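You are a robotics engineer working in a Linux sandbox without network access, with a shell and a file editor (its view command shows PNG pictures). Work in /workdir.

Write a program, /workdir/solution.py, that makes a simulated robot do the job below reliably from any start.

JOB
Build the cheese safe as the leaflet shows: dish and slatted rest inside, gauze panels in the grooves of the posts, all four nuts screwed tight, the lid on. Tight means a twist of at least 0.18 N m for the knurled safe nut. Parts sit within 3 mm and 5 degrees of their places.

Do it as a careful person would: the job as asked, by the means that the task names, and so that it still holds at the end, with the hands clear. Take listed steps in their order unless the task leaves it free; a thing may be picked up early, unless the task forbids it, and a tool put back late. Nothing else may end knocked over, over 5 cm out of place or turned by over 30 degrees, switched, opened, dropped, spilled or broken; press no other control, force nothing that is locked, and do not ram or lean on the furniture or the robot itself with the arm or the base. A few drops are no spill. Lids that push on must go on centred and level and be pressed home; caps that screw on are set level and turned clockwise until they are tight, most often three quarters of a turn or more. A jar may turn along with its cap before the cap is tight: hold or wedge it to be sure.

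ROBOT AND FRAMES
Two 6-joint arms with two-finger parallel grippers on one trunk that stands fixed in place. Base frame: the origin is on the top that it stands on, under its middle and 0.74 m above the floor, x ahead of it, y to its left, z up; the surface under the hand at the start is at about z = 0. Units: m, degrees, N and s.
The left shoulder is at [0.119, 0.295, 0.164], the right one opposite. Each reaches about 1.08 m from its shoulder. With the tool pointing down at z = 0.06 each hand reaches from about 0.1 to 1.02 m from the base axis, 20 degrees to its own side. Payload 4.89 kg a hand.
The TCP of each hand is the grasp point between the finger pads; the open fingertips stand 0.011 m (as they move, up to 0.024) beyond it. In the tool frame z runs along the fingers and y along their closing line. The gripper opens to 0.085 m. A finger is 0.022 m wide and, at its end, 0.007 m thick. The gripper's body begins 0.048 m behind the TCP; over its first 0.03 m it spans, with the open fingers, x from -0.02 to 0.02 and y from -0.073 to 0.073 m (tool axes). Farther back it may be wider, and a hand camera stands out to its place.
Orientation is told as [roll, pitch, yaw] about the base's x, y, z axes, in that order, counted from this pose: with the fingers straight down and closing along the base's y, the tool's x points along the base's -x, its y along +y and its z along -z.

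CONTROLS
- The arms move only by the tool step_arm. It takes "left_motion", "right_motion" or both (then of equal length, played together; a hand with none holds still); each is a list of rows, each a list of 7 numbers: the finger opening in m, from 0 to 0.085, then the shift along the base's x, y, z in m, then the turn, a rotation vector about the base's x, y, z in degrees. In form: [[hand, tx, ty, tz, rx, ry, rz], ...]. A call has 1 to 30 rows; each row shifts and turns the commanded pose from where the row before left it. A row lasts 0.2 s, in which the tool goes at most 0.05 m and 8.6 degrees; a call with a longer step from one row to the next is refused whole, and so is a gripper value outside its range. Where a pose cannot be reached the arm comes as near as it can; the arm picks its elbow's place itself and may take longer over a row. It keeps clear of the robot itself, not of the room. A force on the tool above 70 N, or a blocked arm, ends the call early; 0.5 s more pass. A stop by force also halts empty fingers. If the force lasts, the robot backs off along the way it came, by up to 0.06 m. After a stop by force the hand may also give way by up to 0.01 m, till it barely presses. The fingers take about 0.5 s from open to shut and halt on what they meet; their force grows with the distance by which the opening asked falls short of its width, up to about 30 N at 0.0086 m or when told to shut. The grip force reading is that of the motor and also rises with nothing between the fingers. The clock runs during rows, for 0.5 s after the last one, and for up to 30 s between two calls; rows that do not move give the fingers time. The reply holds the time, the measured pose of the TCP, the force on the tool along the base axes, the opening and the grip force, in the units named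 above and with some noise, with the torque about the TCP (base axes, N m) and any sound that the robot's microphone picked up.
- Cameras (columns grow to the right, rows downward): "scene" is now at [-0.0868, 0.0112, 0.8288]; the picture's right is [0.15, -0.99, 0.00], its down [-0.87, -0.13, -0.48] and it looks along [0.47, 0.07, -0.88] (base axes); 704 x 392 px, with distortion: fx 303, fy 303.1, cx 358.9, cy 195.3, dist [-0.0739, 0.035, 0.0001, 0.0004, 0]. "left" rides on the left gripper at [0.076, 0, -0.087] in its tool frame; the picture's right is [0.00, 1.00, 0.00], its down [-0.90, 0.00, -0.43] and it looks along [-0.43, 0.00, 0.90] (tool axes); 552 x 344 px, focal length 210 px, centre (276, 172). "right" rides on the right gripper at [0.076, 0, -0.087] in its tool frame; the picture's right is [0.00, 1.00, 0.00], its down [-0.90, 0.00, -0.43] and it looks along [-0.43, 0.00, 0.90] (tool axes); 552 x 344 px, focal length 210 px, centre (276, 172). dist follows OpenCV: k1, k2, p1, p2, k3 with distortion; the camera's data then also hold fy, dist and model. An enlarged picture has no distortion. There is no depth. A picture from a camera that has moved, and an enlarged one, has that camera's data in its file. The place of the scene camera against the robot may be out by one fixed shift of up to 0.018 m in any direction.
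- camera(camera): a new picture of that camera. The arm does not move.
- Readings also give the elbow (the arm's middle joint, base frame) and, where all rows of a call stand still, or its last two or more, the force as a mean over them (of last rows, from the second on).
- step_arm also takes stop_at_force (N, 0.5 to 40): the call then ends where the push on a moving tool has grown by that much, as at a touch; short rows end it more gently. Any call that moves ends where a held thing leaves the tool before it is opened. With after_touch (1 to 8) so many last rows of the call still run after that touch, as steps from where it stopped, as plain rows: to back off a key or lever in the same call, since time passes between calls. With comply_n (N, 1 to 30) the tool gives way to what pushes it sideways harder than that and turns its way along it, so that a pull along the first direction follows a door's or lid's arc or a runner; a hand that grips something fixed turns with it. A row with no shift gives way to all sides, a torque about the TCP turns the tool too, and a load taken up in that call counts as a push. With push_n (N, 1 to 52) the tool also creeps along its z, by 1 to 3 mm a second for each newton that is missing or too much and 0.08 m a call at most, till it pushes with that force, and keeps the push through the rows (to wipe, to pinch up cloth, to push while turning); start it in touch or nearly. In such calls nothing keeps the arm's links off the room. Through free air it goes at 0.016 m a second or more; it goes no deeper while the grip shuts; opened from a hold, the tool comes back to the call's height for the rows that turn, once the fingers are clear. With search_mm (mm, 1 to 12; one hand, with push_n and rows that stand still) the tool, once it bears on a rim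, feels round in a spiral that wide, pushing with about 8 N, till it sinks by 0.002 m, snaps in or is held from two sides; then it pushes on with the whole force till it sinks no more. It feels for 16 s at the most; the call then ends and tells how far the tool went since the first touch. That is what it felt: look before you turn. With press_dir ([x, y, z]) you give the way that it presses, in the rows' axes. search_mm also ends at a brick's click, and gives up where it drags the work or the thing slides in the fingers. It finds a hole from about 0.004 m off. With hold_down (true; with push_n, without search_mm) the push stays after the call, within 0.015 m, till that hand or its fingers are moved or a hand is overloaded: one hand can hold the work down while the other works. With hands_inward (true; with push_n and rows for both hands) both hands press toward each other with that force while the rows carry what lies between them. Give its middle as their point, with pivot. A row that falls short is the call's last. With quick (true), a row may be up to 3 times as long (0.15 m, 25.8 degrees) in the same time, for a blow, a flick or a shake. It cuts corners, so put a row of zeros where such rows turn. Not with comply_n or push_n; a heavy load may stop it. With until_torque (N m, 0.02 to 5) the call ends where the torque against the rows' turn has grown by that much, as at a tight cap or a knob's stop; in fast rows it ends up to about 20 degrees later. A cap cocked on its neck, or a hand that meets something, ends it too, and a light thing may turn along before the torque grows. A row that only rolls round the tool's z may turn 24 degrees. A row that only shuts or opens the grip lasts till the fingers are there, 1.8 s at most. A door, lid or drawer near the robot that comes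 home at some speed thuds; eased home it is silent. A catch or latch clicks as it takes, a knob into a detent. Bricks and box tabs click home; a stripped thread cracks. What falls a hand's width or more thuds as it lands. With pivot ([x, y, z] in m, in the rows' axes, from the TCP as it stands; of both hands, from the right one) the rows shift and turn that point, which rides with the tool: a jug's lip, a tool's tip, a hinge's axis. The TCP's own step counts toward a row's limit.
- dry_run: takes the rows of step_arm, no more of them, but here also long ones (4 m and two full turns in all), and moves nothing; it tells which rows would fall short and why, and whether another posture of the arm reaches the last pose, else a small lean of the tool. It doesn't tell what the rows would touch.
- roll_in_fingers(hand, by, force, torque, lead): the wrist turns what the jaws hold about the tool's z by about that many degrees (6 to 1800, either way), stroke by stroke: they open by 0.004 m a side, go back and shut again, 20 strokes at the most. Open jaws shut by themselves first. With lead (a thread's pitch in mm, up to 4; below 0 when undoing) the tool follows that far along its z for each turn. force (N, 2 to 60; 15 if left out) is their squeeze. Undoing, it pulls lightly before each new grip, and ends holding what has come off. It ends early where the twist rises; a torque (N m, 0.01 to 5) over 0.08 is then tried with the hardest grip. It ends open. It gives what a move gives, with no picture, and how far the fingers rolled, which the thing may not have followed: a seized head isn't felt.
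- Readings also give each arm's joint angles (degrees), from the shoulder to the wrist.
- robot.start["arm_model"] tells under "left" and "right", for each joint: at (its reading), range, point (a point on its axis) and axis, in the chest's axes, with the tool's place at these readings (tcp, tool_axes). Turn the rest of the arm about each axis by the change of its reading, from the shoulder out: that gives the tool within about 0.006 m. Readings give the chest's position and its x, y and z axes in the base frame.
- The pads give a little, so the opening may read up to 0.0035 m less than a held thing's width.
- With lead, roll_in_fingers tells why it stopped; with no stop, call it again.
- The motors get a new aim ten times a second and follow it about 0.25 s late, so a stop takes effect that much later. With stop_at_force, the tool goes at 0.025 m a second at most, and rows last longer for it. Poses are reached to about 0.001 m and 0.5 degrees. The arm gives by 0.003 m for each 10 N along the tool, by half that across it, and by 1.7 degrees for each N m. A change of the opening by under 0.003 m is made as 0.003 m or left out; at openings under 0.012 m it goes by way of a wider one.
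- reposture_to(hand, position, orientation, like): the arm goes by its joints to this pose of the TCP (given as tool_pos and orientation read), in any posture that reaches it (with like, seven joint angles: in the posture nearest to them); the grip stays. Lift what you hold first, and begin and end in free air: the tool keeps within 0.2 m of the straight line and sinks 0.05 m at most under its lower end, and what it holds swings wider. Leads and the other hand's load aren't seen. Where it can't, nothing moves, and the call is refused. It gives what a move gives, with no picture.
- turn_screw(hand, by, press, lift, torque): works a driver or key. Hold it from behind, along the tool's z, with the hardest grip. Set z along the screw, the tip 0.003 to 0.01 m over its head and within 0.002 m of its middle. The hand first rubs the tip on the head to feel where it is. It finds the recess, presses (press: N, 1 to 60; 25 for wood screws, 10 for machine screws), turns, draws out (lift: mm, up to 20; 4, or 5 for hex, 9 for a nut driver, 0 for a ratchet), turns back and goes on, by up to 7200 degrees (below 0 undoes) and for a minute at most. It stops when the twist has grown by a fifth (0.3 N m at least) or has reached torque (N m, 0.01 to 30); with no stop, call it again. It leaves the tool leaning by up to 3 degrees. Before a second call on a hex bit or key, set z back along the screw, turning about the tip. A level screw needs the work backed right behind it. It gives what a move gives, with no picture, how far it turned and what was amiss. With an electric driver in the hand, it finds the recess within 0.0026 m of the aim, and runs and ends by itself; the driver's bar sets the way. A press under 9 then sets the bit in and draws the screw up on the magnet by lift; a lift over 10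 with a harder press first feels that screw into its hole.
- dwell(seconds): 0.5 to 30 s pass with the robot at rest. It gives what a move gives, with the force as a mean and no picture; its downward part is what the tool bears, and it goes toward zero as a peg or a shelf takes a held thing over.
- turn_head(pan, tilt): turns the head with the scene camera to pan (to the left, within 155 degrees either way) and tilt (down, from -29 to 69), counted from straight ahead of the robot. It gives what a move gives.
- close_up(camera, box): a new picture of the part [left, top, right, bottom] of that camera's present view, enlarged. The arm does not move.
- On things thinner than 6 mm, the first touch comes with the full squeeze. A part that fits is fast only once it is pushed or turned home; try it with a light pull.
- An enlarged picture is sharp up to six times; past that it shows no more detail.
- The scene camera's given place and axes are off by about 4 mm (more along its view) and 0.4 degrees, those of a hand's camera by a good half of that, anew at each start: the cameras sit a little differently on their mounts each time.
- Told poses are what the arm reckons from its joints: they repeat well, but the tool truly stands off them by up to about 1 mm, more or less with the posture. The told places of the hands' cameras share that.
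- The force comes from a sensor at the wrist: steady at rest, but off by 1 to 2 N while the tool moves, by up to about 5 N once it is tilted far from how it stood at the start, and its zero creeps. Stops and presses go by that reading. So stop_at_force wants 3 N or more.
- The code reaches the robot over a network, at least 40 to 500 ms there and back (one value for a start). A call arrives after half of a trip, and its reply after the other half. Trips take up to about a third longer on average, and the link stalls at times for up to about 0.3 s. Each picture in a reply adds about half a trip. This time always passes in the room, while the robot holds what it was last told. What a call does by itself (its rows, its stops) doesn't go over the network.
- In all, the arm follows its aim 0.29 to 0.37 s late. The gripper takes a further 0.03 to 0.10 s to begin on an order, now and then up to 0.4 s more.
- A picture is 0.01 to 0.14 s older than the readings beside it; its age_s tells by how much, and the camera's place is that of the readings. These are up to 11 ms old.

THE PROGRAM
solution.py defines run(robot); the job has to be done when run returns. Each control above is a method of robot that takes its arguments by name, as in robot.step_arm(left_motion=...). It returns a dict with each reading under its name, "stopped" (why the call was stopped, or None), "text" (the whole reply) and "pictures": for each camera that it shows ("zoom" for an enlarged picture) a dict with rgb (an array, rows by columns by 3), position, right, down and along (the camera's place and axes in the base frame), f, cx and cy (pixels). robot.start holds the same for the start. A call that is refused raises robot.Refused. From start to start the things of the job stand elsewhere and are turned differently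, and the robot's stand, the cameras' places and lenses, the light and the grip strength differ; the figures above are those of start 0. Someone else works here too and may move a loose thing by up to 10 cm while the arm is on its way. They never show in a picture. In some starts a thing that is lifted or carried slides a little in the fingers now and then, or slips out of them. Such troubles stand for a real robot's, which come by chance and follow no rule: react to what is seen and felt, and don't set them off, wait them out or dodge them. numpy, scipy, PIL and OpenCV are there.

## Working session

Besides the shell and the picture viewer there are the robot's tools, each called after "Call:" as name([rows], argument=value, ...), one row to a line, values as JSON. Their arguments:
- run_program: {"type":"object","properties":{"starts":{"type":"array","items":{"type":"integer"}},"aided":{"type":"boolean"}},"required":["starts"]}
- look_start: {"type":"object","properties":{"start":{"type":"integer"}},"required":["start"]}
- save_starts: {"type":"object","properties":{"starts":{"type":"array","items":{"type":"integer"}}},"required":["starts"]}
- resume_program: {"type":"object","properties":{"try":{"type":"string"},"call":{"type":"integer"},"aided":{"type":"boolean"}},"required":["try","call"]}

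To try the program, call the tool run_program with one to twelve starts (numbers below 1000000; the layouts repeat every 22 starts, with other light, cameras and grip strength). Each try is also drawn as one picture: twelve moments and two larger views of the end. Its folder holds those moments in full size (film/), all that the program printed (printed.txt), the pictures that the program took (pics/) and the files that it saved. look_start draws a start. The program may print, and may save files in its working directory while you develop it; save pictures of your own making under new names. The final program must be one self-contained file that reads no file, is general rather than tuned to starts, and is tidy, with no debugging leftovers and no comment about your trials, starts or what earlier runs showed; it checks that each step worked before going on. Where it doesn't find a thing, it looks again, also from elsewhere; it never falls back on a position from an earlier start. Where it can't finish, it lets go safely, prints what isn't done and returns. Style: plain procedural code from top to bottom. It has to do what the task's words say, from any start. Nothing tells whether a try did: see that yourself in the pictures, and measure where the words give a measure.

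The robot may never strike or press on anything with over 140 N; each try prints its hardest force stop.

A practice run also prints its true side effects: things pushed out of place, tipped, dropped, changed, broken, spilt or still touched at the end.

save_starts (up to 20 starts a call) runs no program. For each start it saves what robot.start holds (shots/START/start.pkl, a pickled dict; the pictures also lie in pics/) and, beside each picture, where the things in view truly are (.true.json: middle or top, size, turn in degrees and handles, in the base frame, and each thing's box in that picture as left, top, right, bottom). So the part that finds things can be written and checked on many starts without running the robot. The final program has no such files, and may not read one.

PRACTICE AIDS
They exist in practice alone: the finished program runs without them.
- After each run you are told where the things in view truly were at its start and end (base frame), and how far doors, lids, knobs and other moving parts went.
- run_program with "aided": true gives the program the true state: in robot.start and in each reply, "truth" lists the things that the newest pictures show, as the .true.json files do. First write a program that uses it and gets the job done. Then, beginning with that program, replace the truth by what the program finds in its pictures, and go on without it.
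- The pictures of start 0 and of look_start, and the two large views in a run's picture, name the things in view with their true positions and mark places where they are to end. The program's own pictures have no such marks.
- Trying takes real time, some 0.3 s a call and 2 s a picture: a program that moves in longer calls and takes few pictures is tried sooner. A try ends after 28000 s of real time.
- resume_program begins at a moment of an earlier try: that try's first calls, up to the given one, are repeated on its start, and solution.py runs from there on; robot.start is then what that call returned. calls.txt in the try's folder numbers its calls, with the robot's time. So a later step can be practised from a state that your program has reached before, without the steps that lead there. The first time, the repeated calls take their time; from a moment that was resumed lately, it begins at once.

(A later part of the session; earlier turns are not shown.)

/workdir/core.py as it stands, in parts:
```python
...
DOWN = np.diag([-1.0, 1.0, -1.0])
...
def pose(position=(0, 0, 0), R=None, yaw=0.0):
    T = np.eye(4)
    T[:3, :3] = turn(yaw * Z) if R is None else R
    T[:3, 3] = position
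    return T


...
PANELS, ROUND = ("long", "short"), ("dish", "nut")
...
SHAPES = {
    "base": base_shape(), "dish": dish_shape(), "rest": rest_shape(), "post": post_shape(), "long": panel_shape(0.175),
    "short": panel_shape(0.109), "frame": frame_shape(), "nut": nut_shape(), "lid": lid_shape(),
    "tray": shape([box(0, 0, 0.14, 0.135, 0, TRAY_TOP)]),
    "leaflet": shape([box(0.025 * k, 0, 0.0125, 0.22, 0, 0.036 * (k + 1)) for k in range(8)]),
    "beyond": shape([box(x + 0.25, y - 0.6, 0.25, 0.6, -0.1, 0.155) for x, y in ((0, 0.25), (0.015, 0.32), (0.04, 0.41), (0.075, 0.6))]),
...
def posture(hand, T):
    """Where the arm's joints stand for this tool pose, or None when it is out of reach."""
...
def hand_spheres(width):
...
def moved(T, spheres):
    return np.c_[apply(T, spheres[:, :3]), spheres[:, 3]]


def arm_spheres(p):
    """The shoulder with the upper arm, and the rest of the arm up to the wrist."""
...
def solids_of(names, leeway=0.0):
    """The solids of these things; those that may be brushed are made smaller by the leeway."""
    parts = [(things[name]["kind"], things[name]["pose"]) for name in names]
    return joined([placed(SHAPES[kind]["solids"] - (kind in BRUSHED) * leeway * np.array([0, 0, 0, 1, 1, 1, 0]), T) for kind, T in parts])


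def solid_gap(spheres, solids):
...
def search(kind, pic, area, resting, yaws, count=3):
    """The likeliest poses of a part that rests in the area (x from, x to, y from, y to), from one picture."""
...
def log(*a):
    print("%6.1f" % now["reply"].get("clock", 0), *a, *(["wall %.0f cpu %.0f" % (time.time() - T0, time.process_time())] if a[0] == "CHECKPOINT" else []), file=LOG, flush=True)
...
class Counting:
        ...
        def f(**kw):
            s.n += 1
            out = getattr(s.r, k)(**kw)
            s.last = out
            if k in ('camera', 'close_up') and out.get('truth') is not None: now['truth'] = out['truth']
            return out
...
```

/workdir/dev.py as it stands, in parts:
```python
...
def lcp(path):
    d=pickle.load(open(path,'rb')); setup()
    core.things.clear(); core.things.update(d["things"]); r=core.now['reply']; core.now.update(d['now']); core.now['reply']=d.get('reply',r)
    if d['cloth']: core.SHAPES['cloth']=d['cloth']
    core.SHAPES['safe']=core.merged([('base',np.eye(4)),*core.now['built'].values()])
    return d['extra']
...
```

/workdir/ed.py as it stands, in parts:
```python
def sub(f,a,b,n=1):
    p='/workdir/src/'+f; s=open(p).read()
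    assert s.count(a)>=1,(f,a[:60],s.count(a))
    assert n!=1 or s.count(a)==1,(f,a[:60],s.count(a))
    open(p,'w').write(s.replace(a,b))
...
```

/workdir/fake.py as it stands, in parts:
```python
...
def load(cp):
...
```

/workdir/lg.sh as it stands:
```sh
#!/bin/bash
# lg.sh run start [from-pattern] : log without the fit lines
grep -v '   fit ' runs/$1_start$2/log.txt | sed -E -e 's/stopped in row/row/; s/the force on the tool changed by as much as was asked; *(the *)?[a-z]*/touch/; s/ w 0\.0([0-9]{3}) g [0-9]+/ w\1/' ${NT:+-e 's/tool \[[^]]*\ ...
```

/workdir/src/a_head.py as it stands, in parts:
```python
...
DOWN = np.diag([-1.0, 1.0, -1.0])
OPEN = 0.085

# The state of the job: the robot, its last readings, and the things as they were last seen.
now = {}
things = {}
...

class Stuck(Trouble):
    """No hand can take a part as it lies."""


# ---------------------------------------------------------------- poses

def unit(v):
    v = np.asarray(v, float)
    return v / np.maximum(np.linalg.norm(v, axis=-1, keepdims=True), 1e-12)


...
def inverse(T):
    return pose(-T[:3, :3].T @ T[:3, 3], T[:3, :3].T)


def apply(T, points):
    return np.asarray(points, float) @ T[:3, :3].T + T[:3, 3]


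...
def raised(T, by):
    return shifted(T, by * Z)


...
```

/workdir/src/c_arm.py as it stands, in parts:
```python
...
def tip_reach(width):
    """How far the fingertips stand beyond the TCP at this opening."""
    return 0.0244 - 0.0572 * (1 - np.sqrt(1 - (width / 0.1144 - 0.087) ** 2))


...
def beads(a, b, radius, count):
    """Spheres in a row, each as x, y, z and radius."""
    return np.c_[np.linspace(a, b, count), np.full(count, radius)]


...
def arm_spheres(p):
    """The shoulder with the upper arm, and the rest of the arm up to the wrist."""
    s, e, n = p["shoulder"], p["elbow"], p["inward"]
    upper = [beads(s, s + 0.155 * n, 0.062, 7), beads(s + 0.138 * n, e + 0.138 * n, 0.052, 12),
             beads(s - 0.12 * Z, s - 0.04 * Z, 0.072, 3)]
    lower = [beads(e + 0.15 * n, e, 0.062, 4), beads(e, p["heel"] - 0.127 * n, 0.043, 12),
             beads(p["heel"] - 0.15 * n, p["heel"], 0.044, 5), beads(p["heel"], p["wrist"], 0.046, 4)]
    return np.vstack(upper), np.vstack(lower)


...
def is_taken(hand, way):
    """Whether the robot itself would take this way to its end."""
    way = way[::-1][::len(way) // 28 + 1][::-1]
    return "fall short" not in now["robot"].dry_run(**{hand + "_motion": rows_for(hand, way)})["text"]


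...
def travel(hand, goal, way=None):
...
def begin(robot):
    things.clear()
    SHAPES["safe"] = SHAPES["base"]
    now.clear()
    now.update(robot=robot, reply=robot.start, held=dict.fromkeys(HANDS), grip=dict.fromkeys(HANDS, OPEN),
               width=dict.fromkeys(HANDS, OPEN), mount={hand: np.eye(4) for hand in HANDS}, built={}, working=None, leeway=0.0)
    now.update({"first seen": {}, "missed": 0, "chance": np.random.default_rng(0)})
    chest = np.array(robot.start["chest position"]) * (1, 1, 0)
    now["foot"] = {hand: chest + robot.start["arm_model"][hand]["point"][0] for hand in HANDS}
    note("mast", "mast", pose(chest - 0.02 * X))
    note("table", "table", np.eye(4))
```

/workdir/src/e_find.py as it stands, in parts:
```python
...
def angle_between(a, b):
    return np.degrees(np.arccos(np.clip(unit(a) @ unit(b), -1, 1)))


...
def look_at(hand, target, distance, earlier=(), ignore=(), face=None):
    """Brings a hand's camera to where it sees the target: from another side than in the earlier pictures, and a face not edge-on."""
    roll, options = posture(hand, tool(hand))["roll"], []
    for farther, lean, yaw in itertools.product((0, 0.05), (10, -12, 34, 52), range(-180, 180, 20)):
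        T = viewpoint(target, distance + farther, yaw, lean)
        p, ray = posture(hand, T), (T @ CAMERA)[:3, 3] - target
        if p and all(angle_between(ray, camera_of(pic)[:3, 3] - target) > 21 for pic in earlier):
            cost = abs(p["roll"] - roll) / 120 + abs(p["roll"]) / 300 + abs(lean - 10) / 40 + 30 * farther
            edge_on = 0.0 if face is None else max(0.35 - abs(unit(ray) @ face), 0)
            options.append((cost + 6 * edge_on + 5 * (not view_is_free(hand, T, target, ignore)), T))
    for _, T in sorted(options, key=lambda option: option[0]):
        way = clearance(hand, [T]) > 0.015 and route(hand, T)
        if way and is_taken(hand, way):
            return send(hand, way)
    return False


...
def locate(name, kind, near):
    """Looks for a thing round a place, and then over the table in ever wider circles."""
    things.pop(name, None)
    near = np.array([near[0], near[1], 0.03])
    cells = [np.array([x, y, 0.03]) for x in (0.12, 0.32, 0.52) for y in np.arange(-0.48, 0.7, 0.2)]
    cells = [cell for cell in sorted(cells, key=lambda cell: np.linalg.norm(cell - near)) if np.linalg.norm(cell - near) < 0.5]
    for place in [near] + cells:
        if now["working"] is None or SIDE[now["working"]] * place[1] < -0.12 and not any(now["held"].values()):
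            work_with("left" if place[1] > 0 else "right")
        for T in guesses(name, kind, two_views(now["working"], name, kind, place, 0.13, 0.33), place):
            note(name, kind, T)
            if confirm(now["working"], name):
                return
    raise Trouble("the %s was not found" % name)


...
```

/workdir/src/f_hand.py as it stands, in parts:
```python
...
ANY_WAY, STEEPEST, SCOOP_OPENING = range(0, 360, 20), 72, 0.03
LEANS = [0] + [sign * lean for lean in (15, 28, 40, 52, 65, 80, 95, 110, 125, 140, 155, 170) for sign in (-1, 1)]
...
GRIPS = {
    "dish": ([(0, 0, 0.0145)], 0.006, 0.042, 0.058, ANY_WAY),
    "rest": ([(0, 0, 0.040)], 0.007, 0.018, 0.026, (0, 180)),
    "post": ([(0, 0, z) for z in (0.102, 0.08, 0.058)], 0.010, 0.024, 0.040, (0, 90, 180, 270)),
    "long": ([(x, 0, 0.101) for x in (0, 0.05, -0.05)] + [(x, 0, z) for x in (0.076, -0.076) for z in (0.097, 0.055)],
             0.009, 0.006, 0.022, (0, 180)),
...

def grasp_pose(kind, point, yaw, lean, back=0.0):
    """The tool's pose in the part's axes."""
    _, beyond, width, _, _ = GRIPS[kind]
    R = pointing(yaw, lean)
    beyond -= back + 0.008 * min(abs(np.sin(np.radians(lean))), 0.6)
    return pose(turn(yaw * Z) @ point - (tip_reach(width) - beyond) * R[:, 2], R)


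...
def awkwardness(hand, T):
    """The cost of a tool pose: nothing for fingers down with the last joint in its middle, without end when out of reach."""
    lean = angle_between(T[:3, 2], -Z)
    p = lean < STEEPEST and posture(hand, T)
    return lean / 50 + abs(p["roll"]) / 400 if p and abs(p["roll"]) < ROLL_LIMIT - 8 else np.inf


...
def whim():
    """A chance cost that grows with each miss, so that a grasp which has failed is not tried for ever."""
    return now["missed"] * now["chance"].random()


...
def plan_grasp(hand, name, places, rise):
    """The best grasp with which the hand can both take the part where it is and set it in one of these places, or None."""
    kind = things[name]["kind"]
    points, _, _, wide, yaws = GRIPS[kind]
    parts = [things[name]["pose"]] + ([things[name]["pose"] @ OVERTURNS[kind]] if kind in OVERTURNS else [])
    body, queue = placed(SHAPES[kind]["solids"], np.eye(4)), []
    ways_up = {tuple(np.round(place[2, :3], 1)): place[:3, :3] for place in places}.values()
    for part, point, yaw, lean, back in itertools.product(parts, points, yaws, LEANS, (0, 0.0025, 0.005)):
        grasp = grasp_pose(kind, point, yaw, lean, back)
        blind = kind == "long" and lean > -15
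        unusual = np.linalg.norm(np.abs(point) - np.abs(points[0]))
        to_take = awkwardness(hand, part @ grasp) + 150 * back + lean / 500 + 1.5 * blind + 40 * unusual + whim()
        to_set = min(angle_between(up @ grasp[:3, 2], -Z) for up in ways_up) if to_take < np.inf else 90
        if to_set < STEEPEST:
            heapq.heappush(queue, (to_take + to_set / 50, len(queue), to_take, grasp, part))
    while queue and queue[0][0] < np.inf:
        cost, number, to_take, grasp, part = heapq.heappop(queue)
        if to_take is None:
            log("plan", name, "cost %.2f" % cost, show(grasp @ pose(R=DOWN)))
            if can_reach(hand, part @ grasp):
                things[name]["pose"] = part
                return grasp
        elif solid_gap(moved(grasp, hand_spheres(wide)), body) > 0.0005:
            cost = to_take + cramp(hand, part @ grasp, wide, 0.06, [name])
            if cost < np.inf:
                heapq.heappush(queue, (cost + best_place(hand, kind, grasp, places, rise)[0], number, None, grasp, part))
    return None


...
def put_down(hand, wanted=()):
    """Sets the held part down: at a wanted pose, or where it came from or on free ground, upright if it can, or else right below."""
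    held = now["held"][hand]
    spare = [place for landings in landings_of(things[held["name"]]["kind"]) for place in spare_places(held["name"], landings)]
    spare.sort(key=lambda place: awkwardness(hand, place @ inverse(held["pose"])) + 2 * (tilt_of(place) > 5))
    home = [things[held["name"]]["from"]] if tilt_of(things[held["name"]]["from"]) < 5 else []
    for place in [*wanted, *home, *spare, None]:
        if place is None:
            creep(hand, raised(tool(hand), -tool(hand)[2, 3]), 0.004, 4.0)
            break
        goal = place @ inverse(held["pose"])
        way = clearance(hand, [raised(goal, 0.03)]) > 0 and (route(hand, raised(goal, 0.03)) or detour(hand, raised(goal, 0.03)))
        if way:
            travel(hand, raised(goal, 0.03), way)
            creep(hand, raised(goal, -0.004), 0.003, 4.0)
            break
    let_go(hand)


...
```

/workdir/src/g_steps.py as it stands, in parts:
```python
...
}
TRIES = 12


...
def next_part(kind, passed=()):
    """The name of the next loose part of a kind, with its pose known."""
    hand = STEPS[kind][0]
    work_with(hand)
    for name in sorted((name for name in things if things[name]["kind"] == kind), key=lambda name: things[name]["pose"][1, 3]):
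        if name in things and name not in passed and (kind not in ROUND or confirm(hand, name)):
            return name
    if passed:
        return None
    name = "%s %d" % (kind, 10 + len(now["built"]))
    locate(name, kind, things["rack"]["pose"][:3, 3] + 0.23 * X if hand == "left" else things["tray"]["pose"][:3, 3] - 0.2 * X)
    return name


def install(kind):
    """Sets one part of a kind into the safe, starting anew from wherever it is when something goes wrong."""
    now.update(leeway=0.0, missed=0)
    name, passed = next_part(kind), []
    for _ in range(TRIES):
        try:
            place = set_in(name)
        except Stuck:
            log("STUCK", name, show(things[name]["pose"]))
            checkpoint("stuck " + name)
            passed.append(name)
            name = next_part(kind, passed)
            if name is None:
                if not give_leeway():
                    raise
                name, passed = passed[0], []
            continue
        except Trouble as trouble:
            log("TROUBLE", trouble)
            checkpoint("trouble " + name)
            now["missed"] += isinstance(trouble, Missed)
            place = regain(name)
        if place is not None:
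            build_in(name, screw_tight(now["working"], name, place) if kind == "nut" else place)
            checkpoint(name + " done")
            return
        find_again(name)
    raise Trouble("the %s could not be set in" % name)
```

```bash
cd /workdir && cat > tb.py <<'E'
import sys,re
for s in sys.argv[2:]:
    L=[l.rstrip() for l in open(f'runs/{sys.argv[1]}_start{s}/log.txt') if '   fit ' not in l and not re.search('option|kept|spots|inspected',l)]
    print('===',s)
    for i,l in enumerate(L):
        if 'HARNESS' in l:
            j=i+1
            while L[j].startswith('  '): j+=1
            k=max(n for n in range(i) if 'MODE' in L[n])
            for m in L[max(k,i-4):i]: print(re.sub(r' T \[.*?\]','',m)[:230])
            print('   ->',[re.search(r'in (\w+)$',x).group(1) for x in L[i+1:j] if 'File' in x],L[j])
E
python3 tb.py 037 242 243 245 250 251 252 253 247
```

```text
=== 242
 133.3 MODE flip nut
 163.9 plan nut 0 cost 3.17 [16.6 0.0 23.5 | 0.0 52.0 0.0]
 176.1 at grasp nut 0 [0.8 -0.4 -0.3 | -0.1 0.3 -0.2] tool [210.0 -385.9 33.3 | 0.4 52.4 70.4] F [0.0, -0.3, 0.4] w 0.0384 g 0
 177.4 closed tool [209.9 -385.7 33.4 | -0.3 52.5 69.8] F [-0.1, -0.2, 1.0] w 0.0251 g 34
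   -> ['body', 'flip', 'travel'] <run_path>.Trouble: the right arm did not arrive
=== 243
 118.2 MODE flip nut
 135.9 plan nut 1 cost 3.16 [19.1 0.0 19.4 | 0.0 65.0 0.0]
 144.1 STOP stopped in row 12 (right hand): the force on the tool changed by as much as was asked; the tool [274.1 -405.0 36.4 | -0.2 65.0 37.0] F [-0.7, -3.4, 2.4] w 0.0383 g 0
 145.4 at grasp nut 1 [8.9 0.7 -2.5 | -0.2 -0.1 0.2] tool [272.9 -405.5 37.6 | -0.2 65.1 36.9] F [-0.2, -2.9, 2.2] w 0.0383 g 0
   -> ['body', 'flip', 'take_for', 'reach_for'] <run_path>.Missed: the fingers did not get round the nut 1
 526.5 MODE flip nut
 545.1 plan nut 1 cost 3.70 [-14.6 -12.3 19.4 | 0.0 65.0 -140.0]
 545.1 plan nut 1 cost 3.94 [-16.4 -13.7 20.5 | 0.0 65.0 -140.0]
   -> ['body', 'flip', 'take_for', 'reach_for', 'travel'] <run_path>.Trouble: the right arm did not arrive
=== 245
 154.9 plan nut 2 cost 3.10 [-12.7 -10.7 23.5 | 0.0 52.0 -140.0]
 165.1 at grasp nut 2 [-0.2 0.5 0.1 | -0.2 -0.1 -0.3] tool [337.5 -394.0 31.5 | 0.5 52.0 13.4] F [-0.6, -0.7, -1.1] w 0.0384 g 0
 166.2 closed tool [337.5 -394.0 31.5 | 0.5 52.0 13.4] F [-0.8, -0.2, -0.8] w 0.0253 g 42
 168.4 SLIP nut 2 tool [337.5 -394.1 66.3 | 0.5 52.0 13.4] F [-1.3, -0.4, -1.3] w 0.0000 g 32 stopped in row 9 (right hand): the held thing left the tool; None
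   -> ['body', 'flip', 'take_for', 'take_up', 'lift_clear', 'creep', 'send'] <run_path>.Trouble: the nut 2 slipped out of the fingers
 168.4 MODE flip dish
 201.0 plan dish cost 2.16 [12.6 4.6 30.5 | 0.0 -40.0 -160.0]
 211.1 STOP HARD stopped in row 12 (left hand): the arm was blocked (forearm on something outside); the commanded pose is now the measured one tool [630.9 260.6 65.7 | -1.1 -40.9 31.9] F [-1.7, -0.6, 1.3] w 0.0580 g 0
 212.4 at grasp dish [-21.9 -4.6 -17.8 | 0.5 -0.8 -0.5] tool [630.8 260.5 67.0 | -1.1 -40.9 31.9] F [-1.8, 0.4, 0.7] w 0.0580 g 0
   -> ['body', 'flip', 'take_for', 'reach_for'] <run_path>.Missed: the fingers did not get round the dish
 381.3 plan nut 0 cost 3.50 [15.6 5.7 23.5 | -0.0 52.0 20.0]
 393.2 at grasp nut 0 [-0.1 -0.4 0.4 | -0.3 -0.4 0.0] tool [264.6 -382.1 31.0 | 0.4 51.7 94.1] F [0.4, 0.3, -2.1] w 0.0376 g 0
 394.4 closed tool [265.4 -381.7 31.8 | 0.2 51.8 94.1] F [1.6, 0.4, 0.3] w 0.0268 g 43
 397.0 SLIP nut 0 tool [264.5 -381.7 66.2 | 0.4 51.7 94.1] F [-0.7, -1.3, -3.1] w 0.0000 g 35 stopped in row 9 (right hand): the held thing left the tool; None
   -> ['body', 'flip', 'take_for', 'take_up', 'lift_clear', 'creep', 'send'] <run_path>.Trouble: the nut 0 slipped out of the fingers
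=== 250
 133.3 MODE flip nut
 164.1 plan nut 0 cost 3.75 [-17.5 -6.4 25.0 | 0.0 52.0 -160.0]
 174.9 at grasp nut 0 [-0.2 0.2 0.1 | 0.3 0.0 -0.2] tool [337.7 -392.0 33.4 | -0.1 52.1 20.5] F [1.5, 1.9, -1.6] w 0.0383 g 0
 176.3 closed tool [337.8 -392.0 33.5 | -0.0 52.1 20.5] F [1.9, 1.9, -1.8] w 0.0248 g 32
   -> ['body', 'flip', 'travel'] <run_path>.Trouble: the right arm did not arrive
 225.9 at grasp rest [0.0 0.0 0.0 | 0.2 -0.0 0.0] tool [618.7 417.6 61.2 | 0.1 -52.6 -74.0] F [0.9, 0.4, -1.3] w 0.0259 g 0
 227.3 closed tool [618.7 417.6 61.3 | 0.2 -52.7 -74.1] F [0.1, 0.6, -0.7] w 0.0181 g 31
 230.0 LEEWAY 0.004
 230.0 LEEWAY 0.009
   -> ['body', 'flip', 'travel'] <run_path>.Trouble: the left arm did not arrive
=== 251
 143.3 plan nut 2 cost 3.63 [-17.5 -6.4 25.0 | 0.0 52.0 -160.0]
 152.6 at grasp nut 2 [-0.6 0.8 0.5 | -0.1 0.3 0.4] tool [244.1 -454.0 28.2 | -3.9 45.3 9.7] F [-0.4, 0.2, 0.9] w 0.0384 g 0
 153.7 closed tool [244.1 -454.2 28.3 | -4.0 45.3 9.7] F [-0.9, -1.6, 1.8] w 0.0270 g 38
 164.2 STOP HARD stopped in row 30 (right hand): the arm was blocked (forearm on something outside); the commanded pose is now the measured one tool [173.1 78.4 71.6 | -36.7 -59.2 113.8] F [0.0, 1.6, -3.1] w 0.0270 g 37
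   -> ['body', 'flip', 'travel'] <run_path>.Trouble: the right arm did not arrive
=== 252
 157.1 plan nut 2 cost 3.10 [16.6 0.0 23.5 | 0.0 52.0 0.0]
 169.6 at grasp nut 2 [-0.6 0.0 0.1 | -0.3 0.0 0.3] tool [251.5 -298.5 31.8 | -0.1 52.1 65.9] F [-2.9, 0.8, -0.1] w 0.0385 g 0
 170.9 closed tool [251.6 -298.5 31.9 | -0.2 52.1 65.9] F [-2.7, 1.0, 0.2] w 0.0266 g 21
 180.0 STOP HARD stopped in row 22 (right hand): the arm was blocked (forearm on something outside); the commanded pose is now the measured one tool [176.7 127.7 72.1 | -0.2 -63.0 90.2] F [-0.3, -0.4, -2.9] w 0.0266 g 21
   -> ['body', 'flip', 'travel'] <run_path>.Trouble: the right arm did not arrive
=== 253
 145.6 MODE flip nut
 178.3 plan nut 0 cost 3.29 [15.6 -5.7 23.5 | 0.0 -52.0 160.0]
 193.3 STOP stopped in row 13 (right hand): the force on the tool changed by as much as was asked; the tool [286.1 -387.9 35.2 | -0.2 -51.9 -148.9] F [-0.2, -2.3, -0.1] w 0.0383 g 0
 194.9 at grasp nut 0 [-2.8 -0.8 -3.7 | -0.1 -0.1 -0.2] tool [286.1 -387.9 36.2 | -0.2 -52.1 -148.9] F [-0.4, -2.6, -0.2] w 0.0383 g 0
   -> ['body', 'flip', 'take_for', 'reach_for'] <run_path>.Missed: the fingers did not get round the nut 0
 406.6 MODE flip nut
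 437.3 plan nut 0 cost 3.83 [-17.5 -6.4 25.0 | 0.0 52.0 -160.0]
 448.5 at grasp nut 0 [0.2 -0.4 0.1 | -0.1 -0.1 -0.0] tool [288.0 -392.1 34.2 | 0.0 52.0 19.8] F [-0.4, -3.2, 0.9] w 0.0367 g 0
 449.9 closed tool [288.0 -392.1 34.1 | 0.0 52.0 20.1] F [-1.1, -3.0, 1.0] w 0.0248 g 21
   -> ['body', 'flip', 'travel'] <run_path>.Trouble: the right arm did not arrive
=== 247
 171.9 plan nut 1 cost 3.36 [-15.6 -5.7 23.5 | 0.0 52.0 -160.0]
 183.2 at grasp nut 1 [-0.2 -0.1 -0.5 | -0.0 -0.1 0.3] tool [337.6 -449.2 32.5 | -0.3 52.1 2.3] F [1.5, 0.0, 0.1] w 0.0384 g 0
 184.7 closed tool [337.7 -449.2 32.6 | -0.3 52.1 2.8] F [1.2, -0.5, -0.2] w 0.0268 g 34
 196.6 SLIP nut 1 tool [173.4 78.2 66.6 | -37.3 -59.1 114.4] F [0.2, 1.4, -1.1] w 0.0000 g 24 stopped in row 1 (right hand): the held thing left the tool; None
   -> ['body', 'flip', 'travel', 'send'] <run_path>.Trouble: the nut 1 slipped out of the fingers
```

```bash
cd /workdir && cat > t35.py <<'E'
from dev import *
from core import *
import glob
for s,h,p,e in ((245,'left',(630.9,260.6,65.7),(-1.1,-40.9,31.9)),(251,'right',(173.1,78.4,71.6),(-36.7,-59.2,113.8)),(252,'right',(176.7,127.7,72.1),(-0.2,-63.0,90.2)),(247,'right',(173.4,78.2,66.6),(-37.3,-59.1,114.4))):
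    lcp(sorted(glob.glob(f'runs/037_start{s}/cp_*'),key=lambda f:int(f.split('_')[-1][:-4]))[0])
    T=pose(np.array(p)/1e3,Rotation.from_euler('xyz',e,degrees=True).as_matrix()@DOWN); P=posture(h,T)
    print(s,{k:np.round(v,3) for k,v in P.items()})
    up,lo=arm_spheres(P)
    for n in things:
        for lab,S in (('upper',up[:-3]),('lower',lo),('hand',moved(T,hand_spheres(.03)))):
            g=[solid_gap(S[i:i+1],solids_of([n])) for i in range(len(S))]
            if min(g)<0.03: print('   ',n,lab,int(np.argmin(g)),'%.1f'%(min(g)*1e3),S[np.argmin(g)].round(3))
E
python3 t35.py
```

```text
245 {'pan': np.float64(-13.178), 'inward': array([-0.228, -0.974, -0.   ]), 'shoulder': array([0.06 , 0.42 , 0.164]), 'wrist': array([0.494, 0.181, 0.249]), 'heel': array([0.411, 0.2  , 0.196]), 'elbow': array([0.256, 0.374, 0.538]), 'roll': np.float64(36.819)}
    dish hand 45 17.7 [0.628 0.28  0.045 0.004]
251 {'pan': np.float64(53.124), 'inward': array([-0.8,  0.6,  0. ]), 'shoulder': array([ 0.06 , -0.42 ,  0.164]), 'wrist': array([ 0.108, -0.133,  0.171]), 'heel': array([ 0.082, -0.167,  0.081]), 'elbow': array([ 0.241, -0.178,  0.463]), 'roll': np.float64(27.983)}
    mast lower 0 29.6 [ 0.121 -0.088  0.463  0.062]
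    table hand 16 22.9 [ 0.163 -0.046  0.044  0.021]
    lid lower 16 24.8 [ 0.202 -0.257  0.081  0.044]
252 {'pan': np.float64(48.228), 'inward': array([-0.746,  0.666,  0.   ]), 'shoulder': array([ 0.06 , -0.42 ,  0.164]), 'wrist': array([ 0.177, -0.088,  0.182]), 'heel': array([ 0.139, -0.13 ,  0.1  ]), 'elbow': array([ 0.24 , -0.218,  0.492]), 'roll': np.float64(22.158)}
    table hand 16 25.2 [0.177 0.002 0.046 0.021]
247 {'pan': np.float64(53.058), 'inward': array([-0.799,  0.601,  0.   ]), 'shoulder': array([ 0.06 , -0.42 ,  0.164]), 'wrist': array([ 0.108, -0.133,  0.166]), 'heel': array([ 0.082, -0.167,  0.075]), 'elbow': array([ 0.246, -0.173,  0.456]), 'roll': np.float64(28.276)}
    table lower 21 29.3 [ 0.082 -0.167  0.075  0.046]
    table hand 16 17.8 [ 0.163 -0.046  0.039  0.021]
    lid lower 16 19.2 [ 0.202 -0.258  0.075  0.044]
```

```bash
cd /workdir && ls runs/037_start245/film runs/037_start251/film runs/037_start252/film; cat runs/037_start245/printed.txt | head; python3 - <<'E'
import pickle,glob
for s in (245,251,252):
    for f in sorted(glob.glob(f'runs/037_start{s}/k_*'))[:6]:
        d=pickle.load(open(f,'rb')); print(f,d['reply']['clock'])
E
```

```text
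runs/037_start245/film:
00_0s.png
01_19s.png
02_54s.png
03_80s.png
04_104s.png
05_134s.png
06_160s.png
07_202s.png
08_237s.png
09_284s.png
10_353s.png
11_397s.png

runs/037_start251/film:
00_0s.png
01_30s.png
02_66s.png
03_100s.png
04_127s.png
05_164s.png
06_221s.png
07_279s.png
08_347s.png
09_430s.png
10_559s.png
11_681s.png

runs/037_start252/film:
00_0s.png
01_30s.png
02_56s.png
03_87s.png
04_122s.png
05_154s.png
06_193s.png
07_241s.png
08_301s.png
09_379s.png
10_471s.png
11_572s.png
runs/037_start245/k_001_nut2.pkl 133.6
runs/037_start245/k_002_dish.pkl 180.1
runs/037_start245/k_003_long1.pkl 244.1
runs/037_start245/k_004_frame.pkl 309.4
runs/037_start245/k_005_lid.pkl 347.0
runs/037_start245/k_006_nut0.pkl 365.1
runs/037_start251/k_001_nut2.pkl 127.3
runs/037_start251/k_002_frame.pkl 214.3
runs/037_start251/k_003_frame.pkl 225.8
runs/037_start251/k_004_long1.pkl 263.9
runs/037_start251/k_005_long1.pkl 305.0
runs/037_start251/k_006_long0.pkl 361.1
runs/037_start252/k_001_nut2.pkl 138.8
runs/037_start252/k_002_dish.pkl 207.7
runs/037_start252/k_003_dish.pkl 257.0
runs/037_start252/k_004_dish.pkl 268.6
runs/037_start252/k_005_long0.pkl 313.2
runs/037_start252/k_006_long0.pkl 354.9
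```

View /workdir/runs/037_start251/film/05_164s.png

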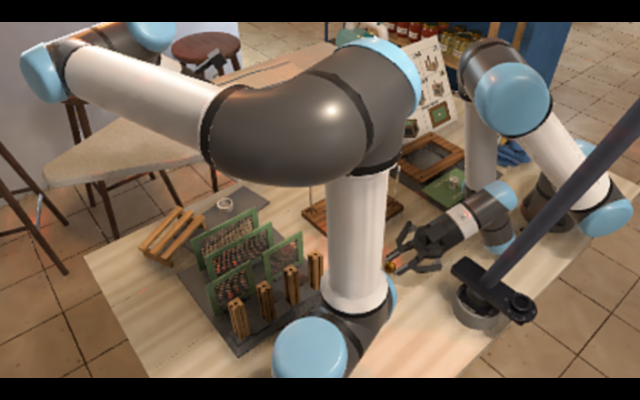

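```bash
cd /workdir && sed -i 's/min(g)<0.03/min(g)<0.06 and lab=="lower"/' t35.py && python3 t35.py; NT=1 ./lg.sh 037 246 "LOCATED nut 2" | grep -v -E 'option|kept|spots' | head -40 | cut -c1-200
```

```text
245 {'pan': np.float64(-13.178), 'inward': array([-0.228, -0.974, -0.   ]), 'shoulder': array([0.06 , 0.42 , 0.164]), 'wrist': array([0.494, 0.181, 0.249]), 'heel': array([0.411, 0.2  , 0.196]), 'elbow': array([0.256, 0.374, 0.538]), 'roll': np.float64(36.819)}
    safe lower 22 31.0 [0.439 0.194 0.213 0.046]
    long 0 lower 17 34.2 [0.437 0.31  0.196 0.044]
    long 1 lower 16 44.2 [0.446 0.346 0.196 0.044]
    short 2 lower 19 58.3 [0.42  0.237 0.196 0.044]
251 {'pan': np.float64(53.124), 'inward': array([-0.8,  0.6,  0. ]), 'shoulder': array([ 0.06 , -0.42 ,  0.164]), 'wrist': array([ 0.108, -0.133,  0.171]), 'heel': array([ 0.082, -0.167,  0.081]), 'elbow': array([ 0.241, -0.178,  0.463]), 'roll': np.float64(27.983)}
    mast lower 0 29.6 [ 0.121 -0.088  0.463  0.062]
    table lower 21 34.9 [ 0.082 -0.167  0.081  0.046]
    lid lower 16 24.8 [ 0.202 -0.257  0.081  0.044]
    tray lower 16 36.2 [ 0.202 -0.257  0.081  0.044]
252 {'pan': np.float64(48.228), 'inward': array([-0.746,  0.666,  0.   ]), 'shoulder': array([ 0.06 , -0.42 ,  0.164]), 'wrist': array([ 0.177, -0.088,  0.182]), 'heel': array([ 0.139, -0.13 ,  0.1  ]), 'elbow': array([ 0.24 , -0.218,  0.492]), 'roll': np.float64(22.158)}
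    mast lower 0 52.8 [ 0.128 -0.118  0.492  0.062]
    table lower 21 53.5 [ 0.139 -0.13   0.1    0.046]
    lid lower 15 34.5 [ 0.234 -0.215  0.1    0.043]
    tray lower 16 47.5 [ 0.251 -0.23   0.1    0.044]
    nut 0 lower 16 55.4 [ 0.251 -0.23   0.1    0.044]
    nut 3 lower 21 36.8 [ 0.139 -0.13   0.1    0.046]
247 {'pan': np.float64(53.058), 'inward': array([-0.799,  0.601,  0.   ]), 'shoulder': array([ 0.06 , -0.42 ,  0.164]), 'wrist': array([ 0.108, -0.133,  0.166]), 'heel': array([ 0.082, -0.167,  0.075]), 'elbow': array([ 0.246, -0.173,  0.456]), 'roll': np.float64(28.276)}
    mast lower 0 30.7 [ 0.126 -0.083  0.456  0.062]
    table lower 21 29.3 [ 0.082 -0.167  0.075  0.046]
    lid lower 16 19.2 [ 0.202 -0.258  0.075  0.044]
    tray lower 16 32.5 [ 0.202 -0.258  0.075  0.044]
 204.5 LOCATED nut 2 [0.195 0.101 0.007] tilt 179 TRUE [([0.194, 0.1, 0.009], 67.0, 180)]
 229.6 plan nut 2 cost 2.99 [-16.8 0.0 -9.5 | 180.0 -40.0 180.0]
 251.4 at grasp nut 2 [0.0 0.1 0.1 | 0.4 -0.2 0.0] F [0.7, -0.2, 0.6] T [-0.03, 0.06, -0.01] w372
 252.9 closed F [3.3, -1.1, 2.5] T [0.03, 0.32, 0.03] w000
 256.5 TROUBLE the fingers did not get hold of the nut 2
 256.5 CHECKPOINT trouble nut 2 call 105 wall 1017 cpu 55
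 272.4 inspected nut 2 2 [182.9 108.1 15.5 | -180.0 5.3 -109.3] 0.57 hunt [0.44]
 296.1 plan nut 2 cost 3.37 [-15.8 -5.7 -9.5 | 180.0 -40.0 -160.0]
 311.6 at grasp nut 2 [0.2 -0.6 0.0 | -0.3 0.2 0.2] F [-0.1, 0.3, 1.1] T [0.05, -0.02, 0.02] w379
 312.9 closed F [0.9, 1.0, 2.8] T [-0.02, 0.02, 0.02] w252
 323.3 STOP row 12 (right hand): touch [186.1 180.9 31.3 | 30.2 -46.0 67.7] F [2.1, -2.3, -0.6] T [0.16, 0.15, 0.13] w252 
 339.5 inspected nut 2 2 [183.4 189.4 12.3 | 0.0 89.8 87.3] 0.63 hunt [0.35]
 354.1 plan nut 2 cost 3.17 [-22.2 -8.1 21.5 | 0.0 -65.0 20.0]
 365.3 at grasp nut 2 [0.3 0.3 1.0 | 0.3 0.0 0.0] F [1.1, -0.2, -0.8] T [-0.01, 0.16, -0.05] w379
 366.6 closed F [2.0, 4.7, 11.9] T [0.05, 0.26, -0.13] w221
 371.3 TROUBLE the fingers did not get hold of the nut 2
 371.3 CHECKPOINT trouble nut 2 call 158 wall 1410 cpu 80
 388.2 inspected nut 2 2 [177.2 184.7 12.5 | -0.0 88.1 45.7] 0.66 hunt [ 0.4  -0.18]
 403.7 plan nut 2 cost 2.88 [-21.4 0.0 20.5 | 0.0 65.0 180.0]
 418.6 at grasp nut 2 [0.2 -0.2 0.0 | -0.1 -0.0 0.2] F [0.2, -0.2, -0.7] T [0.01, 0.04, 0.0] w379
 419.9 closed F [0.6, 0.1, -0.2] T [0.0, 0.08, 0.0] w247
 433.4 STOP row 13 (left hand): touch [194.8 85.3 20.9 | -0.4 64.9 -45.3] F [-1.7, -0.3, -2.2] T [0.17, 0.09, -0.06] w247 
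 437.0 FAKE DONE nut
 437.0 MODE flip rest
 438.4 plan rest cost 2.62 [17.4 -0.0 53.6 | 0.0 -52.0 180.0]
 454.6 at grasp rest [0.5 -0.2 -0.3 | -0.1 -0.0 0.4] F [1.9, 1.1, -0.6] T [-0.11, 0.11, -0.29] w259
 455.9 closed F [2.0, 1.3, -0.3] T [-0.17, 0.08, -0.3] w180
 471.2 DROPPED flipped 122 rest [227.2 12.9 118.5 | -179.9 -58.1 -45.0]
1871.9 inspected safe 2 [524.2 -445.9 124.9 | 155.2 77.7 -47.7] 0.15 hunt [0.13 0.12 0.09]
1871.9 inspected safe 2 [518.0 -409.6 117.6 | 152.7 66.6 -33.1] 0.00 hunt [0.13 0.12 0.09]
1871.9 inspected safe 2 [545.4 -422.9 119.0 | 120.1 81.1 -74.3] 0.16 hunt [0.13 0.12 0.09]
1887.3 inspected safe 2 [650.7 -361.6 9.5 | 13.7 -5.1 178.7] 0.00 hunt [0.21 0.2  0.2 ]
1887.3 inspected safe 2 [633.6 -265.9 9.5 | 1.7 -19.2 174.1] 0.00 hunt [0.21 0.2  0.2 ]
1887.3 inspected safe 2 [653.6 -355.8 13.2 | -6.1 -3.5 -177.2] 0.00 hunt [0.21 0.2  0.2 ]
1908.2 inspected safe 2 [426.1 555.8 39.6 | -165.9 1.4 149.7] 0.00 hunt [0.33 0.32 0.31]
1908.2 inspected safe 2 [368.0 582.1 85.8 | 90.2 -15.7 -22.8] 0.03 hunt [0.33 0.32 0.31]
1908.2 inspected safe 2 [371.4 578.2 67.9 | 95.7 10.0 -34.2] 0.00 hunt [0.33 0.32 0.31]
1919.6 inspected safe 2 [649.6 469.9 25.2 | -173.8 0.1 179.9] 0.00 hunt [0.34 0.32 0.31]
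1919.6 inspected safe 2 [642.3 477.7 29.0 | 173.0 -2.9 -173.8] 0.00 hunt [0.34 0.32 0.31]
1919.6 inspected safe 2 [575.5 558.7 61.2 | 90.2 3.3 -50.6] 0.03 hunt [0.34 0.32 0.31]
```

```bash
cd /workdir && python3 - <<'E'
from ed import *
sub('c_arm.py','''    lower = [beads(e + 0.15 * n, e, 0.062, 4), beads(e, p["heel"] - 0.127 * n, 0.043, 12),
             beads(p["heel"] - 0.15 * n, p["heel"], 0.044, 5), beads(p["heel"], p["wrist"], 0.046, 4)]''',
'''    end = p["heel"] - 0.127 * n
    lower = [beads(e + 0.15 * n, e, 0.062, 4), beads(e, end + 0.036 * unit(end - e), 0.043, 13),
             beads(p["heel"] - 0.15 * n, p["heel"], 0.044, 5), beads(p["heel"], p["wrist"], 0.046, 4)]''')
sub('f_hand.py','''def grasp_pose(kind, point, yaw, lean, back=0.0):''','''def grasp_pose(kind, point, yaw, lean, back=0.0, aside=0.0):''')
sub('f_hand.py','''(tip_reach(width) - beyond) * R[:, 2], R)
''','''(tip_reach(width) - beyond) * R[:, 2] + aside * R[:, 0], R)


def slim_hold(kind, grasp):
    """The cost of a grasp whose pads cover little of a round part's flank."""
    _, _, middle, _, _, half, _ = SHAPES[kind]["solids"][0]
    flank = apply(inverse(grasp), np.linspace(middle - half, middle + half, 24)[:, None] * Z)
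    covered = (np.abs(flank[:, 0]) < 0.009) & (flank[:, 2] < tip_reach(GRIPS[kind][2]) - 0.0005)
    return 300 * max(0.009 - 2 * half * covered.mean(), 0)
''')
sub('f_hand.py','''    for part, point, yaw, lean, back in itertools.product(parts, points, yaws, LEANS, (0, 0.0025, 0.005)):
        grasp = grasp_pose(kind, point, yaw, lean, back)
        blind = kind == "long" and lean > -15
        unusual = np.linalg.norm(np.abs(point) - np.abs(points[0]))
        to_take = awkwardness(hand, part @ grasp) + 150 * back + lean / 500 + 1.5 * blind + 40 * unusual + whim()
        to_set = min(angle_between(up @ grasp[:3, 2], -Z) for up in ways_up) if to_take < np.inf else 90
        if to_set < STEEPEST:
            heapq.heappush(queue, (to_take + to_set / 50, len(queue), to_take, grasp, part))
''','''    shifts = list(itertools.product((0, 0.0025, 0.005), (0, -0.003, 0.003, -0.006, 0.006) if kind in ROUND else (0,)))
    for part, point, yaw, lean in itertools.product(parts, points, yaws, LEANS):
        grasp = grasp_pose(kind, point, yaw, lean)
        blind = kind == "long" and lean > -15
        unusual = np.linalg.norm(np.abs(point) - np.abs(points[0]))
        cost = awkwardness(hand, part @ grasp) + lean / 500 + 1.5 * blind + 40 * unusual + whim()
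        to_set = min(angle_between(up @ grasp[:3, 2], -Z) for up in ways_up)
        for back, aside in shifts if cost < np.inf and to_set < STEEPEST else ():
            grasp = grasp_pose(kind, point, yaw, lean, back, aside)
            to_take = cost + 150 * back + 50 * abs(aside) + (slim_hold(kind, grasp) if kind in ROUND else 0)
            heapq.heappush(queue, (to_take + to_set / 50, len(queue), to_take, grasp, part))
''')
sub('f_hand.py','''        if way:
            travel(hand, raised(goal, 0.03), way)''','''        if way and is_taken(hand, way):
            travel(hand, raised(goal, 0.03), way)''')
sub('a_head.py','''class Stuck(Trouble):
    """No hand can take a part as it lies."""
''','''class Stuck(Trouble):
    """No hand can take a part as it lies."""


def in_time():
    return now["reply"]["clock"] < now["deadline"]
''')
sub('c_arm.py','''"missed": 0, "chance"''','''"missed": 0, "deadline": PATIENCE, "chance"''')
sub('a_head.py','''OPEN = 0.085
''','''OPEN = 0.085
PATIENCE = 700.0  # seconds for one part
''')
sub('e_find.py','''    for place in [near] + cells:
        if now''','''    for place in [near] + cells:
        if not in_time():
            break
        if now''')
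sub('g_steps.py','''    now.update(leeway=0.0, missed=0)
    name, passed = next_part(kind), []
    for _ in range(TRIES):
''','''    now.update(leeway=0.0, missed=0, deadline=now["reply"]["clock"] + PATIENCE)
    name, passed = next_part(kind), []
    while in_time():
''')
sub('g_steps.py','''TRIES = 12
''','')
sub('g_steps.py','''key=lambda name: things[name]["pose"][1, 3]):''','''key=lambda name: things[name]["pose"][:2, 3] @ (-0.3, 1)):''')
E
grep -n "def note_rack" -A5 src/g_steps.py; python3 - <<'E'
import pickle,glob
for s in (242,246,251):
    d=pickle.load(open(sorted(glob.glob(f'/workdir/runs/037_start{s}/cp_*'),key=lambda f:int(f.split('_')[-1][:-4]))[0],'rb'))
    print({n:(t['pose'][:2,3]*1e3).round().tolist() for n,t in d['things'].items() if t['kind'] in('nut','long','short','post')})
E
```

```text
3:def note_rack(rack):
4-    note("rack", "stand", rack)
5-    for k, (kind, T) in enumerate(RACK):
6-        note("%s %d" % (kind, k), kind, rack @ T)
7-
8-
{'nut 0': [204.0, -405.0], 'nut 1': [271.0, -349.0], 'nut 2': [271.0, -403.0], 'nut 3': [149.0, -229.0], 'long 0': [375.0, 386.0], 'long 1': [440.0, 386.0], 'short 2': [305.0, 317.0], 'short 3': [305.0, 455.0], 'post 4': [225.0, 287.0], 'post 5': [225.0, 353.0], 'post 6': [225.0, 419.0], 'post 7': [225.0, 485.0]}
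{'nut 0': [264.0, -353.0], 'nut 1': [416.0, -91.0], 'nut 2': [306.0, -378.0], 'long 0': [426.0, 435.0], 'long 1': [491.0, 435.0], 'short 2': [356.0, 367.0], 'short 3': [356.0, 505.0], 'post 4': [276.0, 337.0], 'post 5': [276.0, 403.0], 'post 6': [276.0, 469.0], 'post 7': [276.0, 535.0]}
{'nut 0': [318.0, -455.0], 'nut 1': [317.0, -401.0], 'nut 2': [226.0, -462.0], 'long 0': [425.0, 334.0], 'long 1': [490.0, 334.0], 'short 2': [354.0, 265.0], 'short 3': [355.0, 403.0], 'post 4': [274.0, 235.0], 'post 5': [275.0, 301.0], 'post 6': [275.0, 367.0], 'post 7': [275.0, 433.0]}
```

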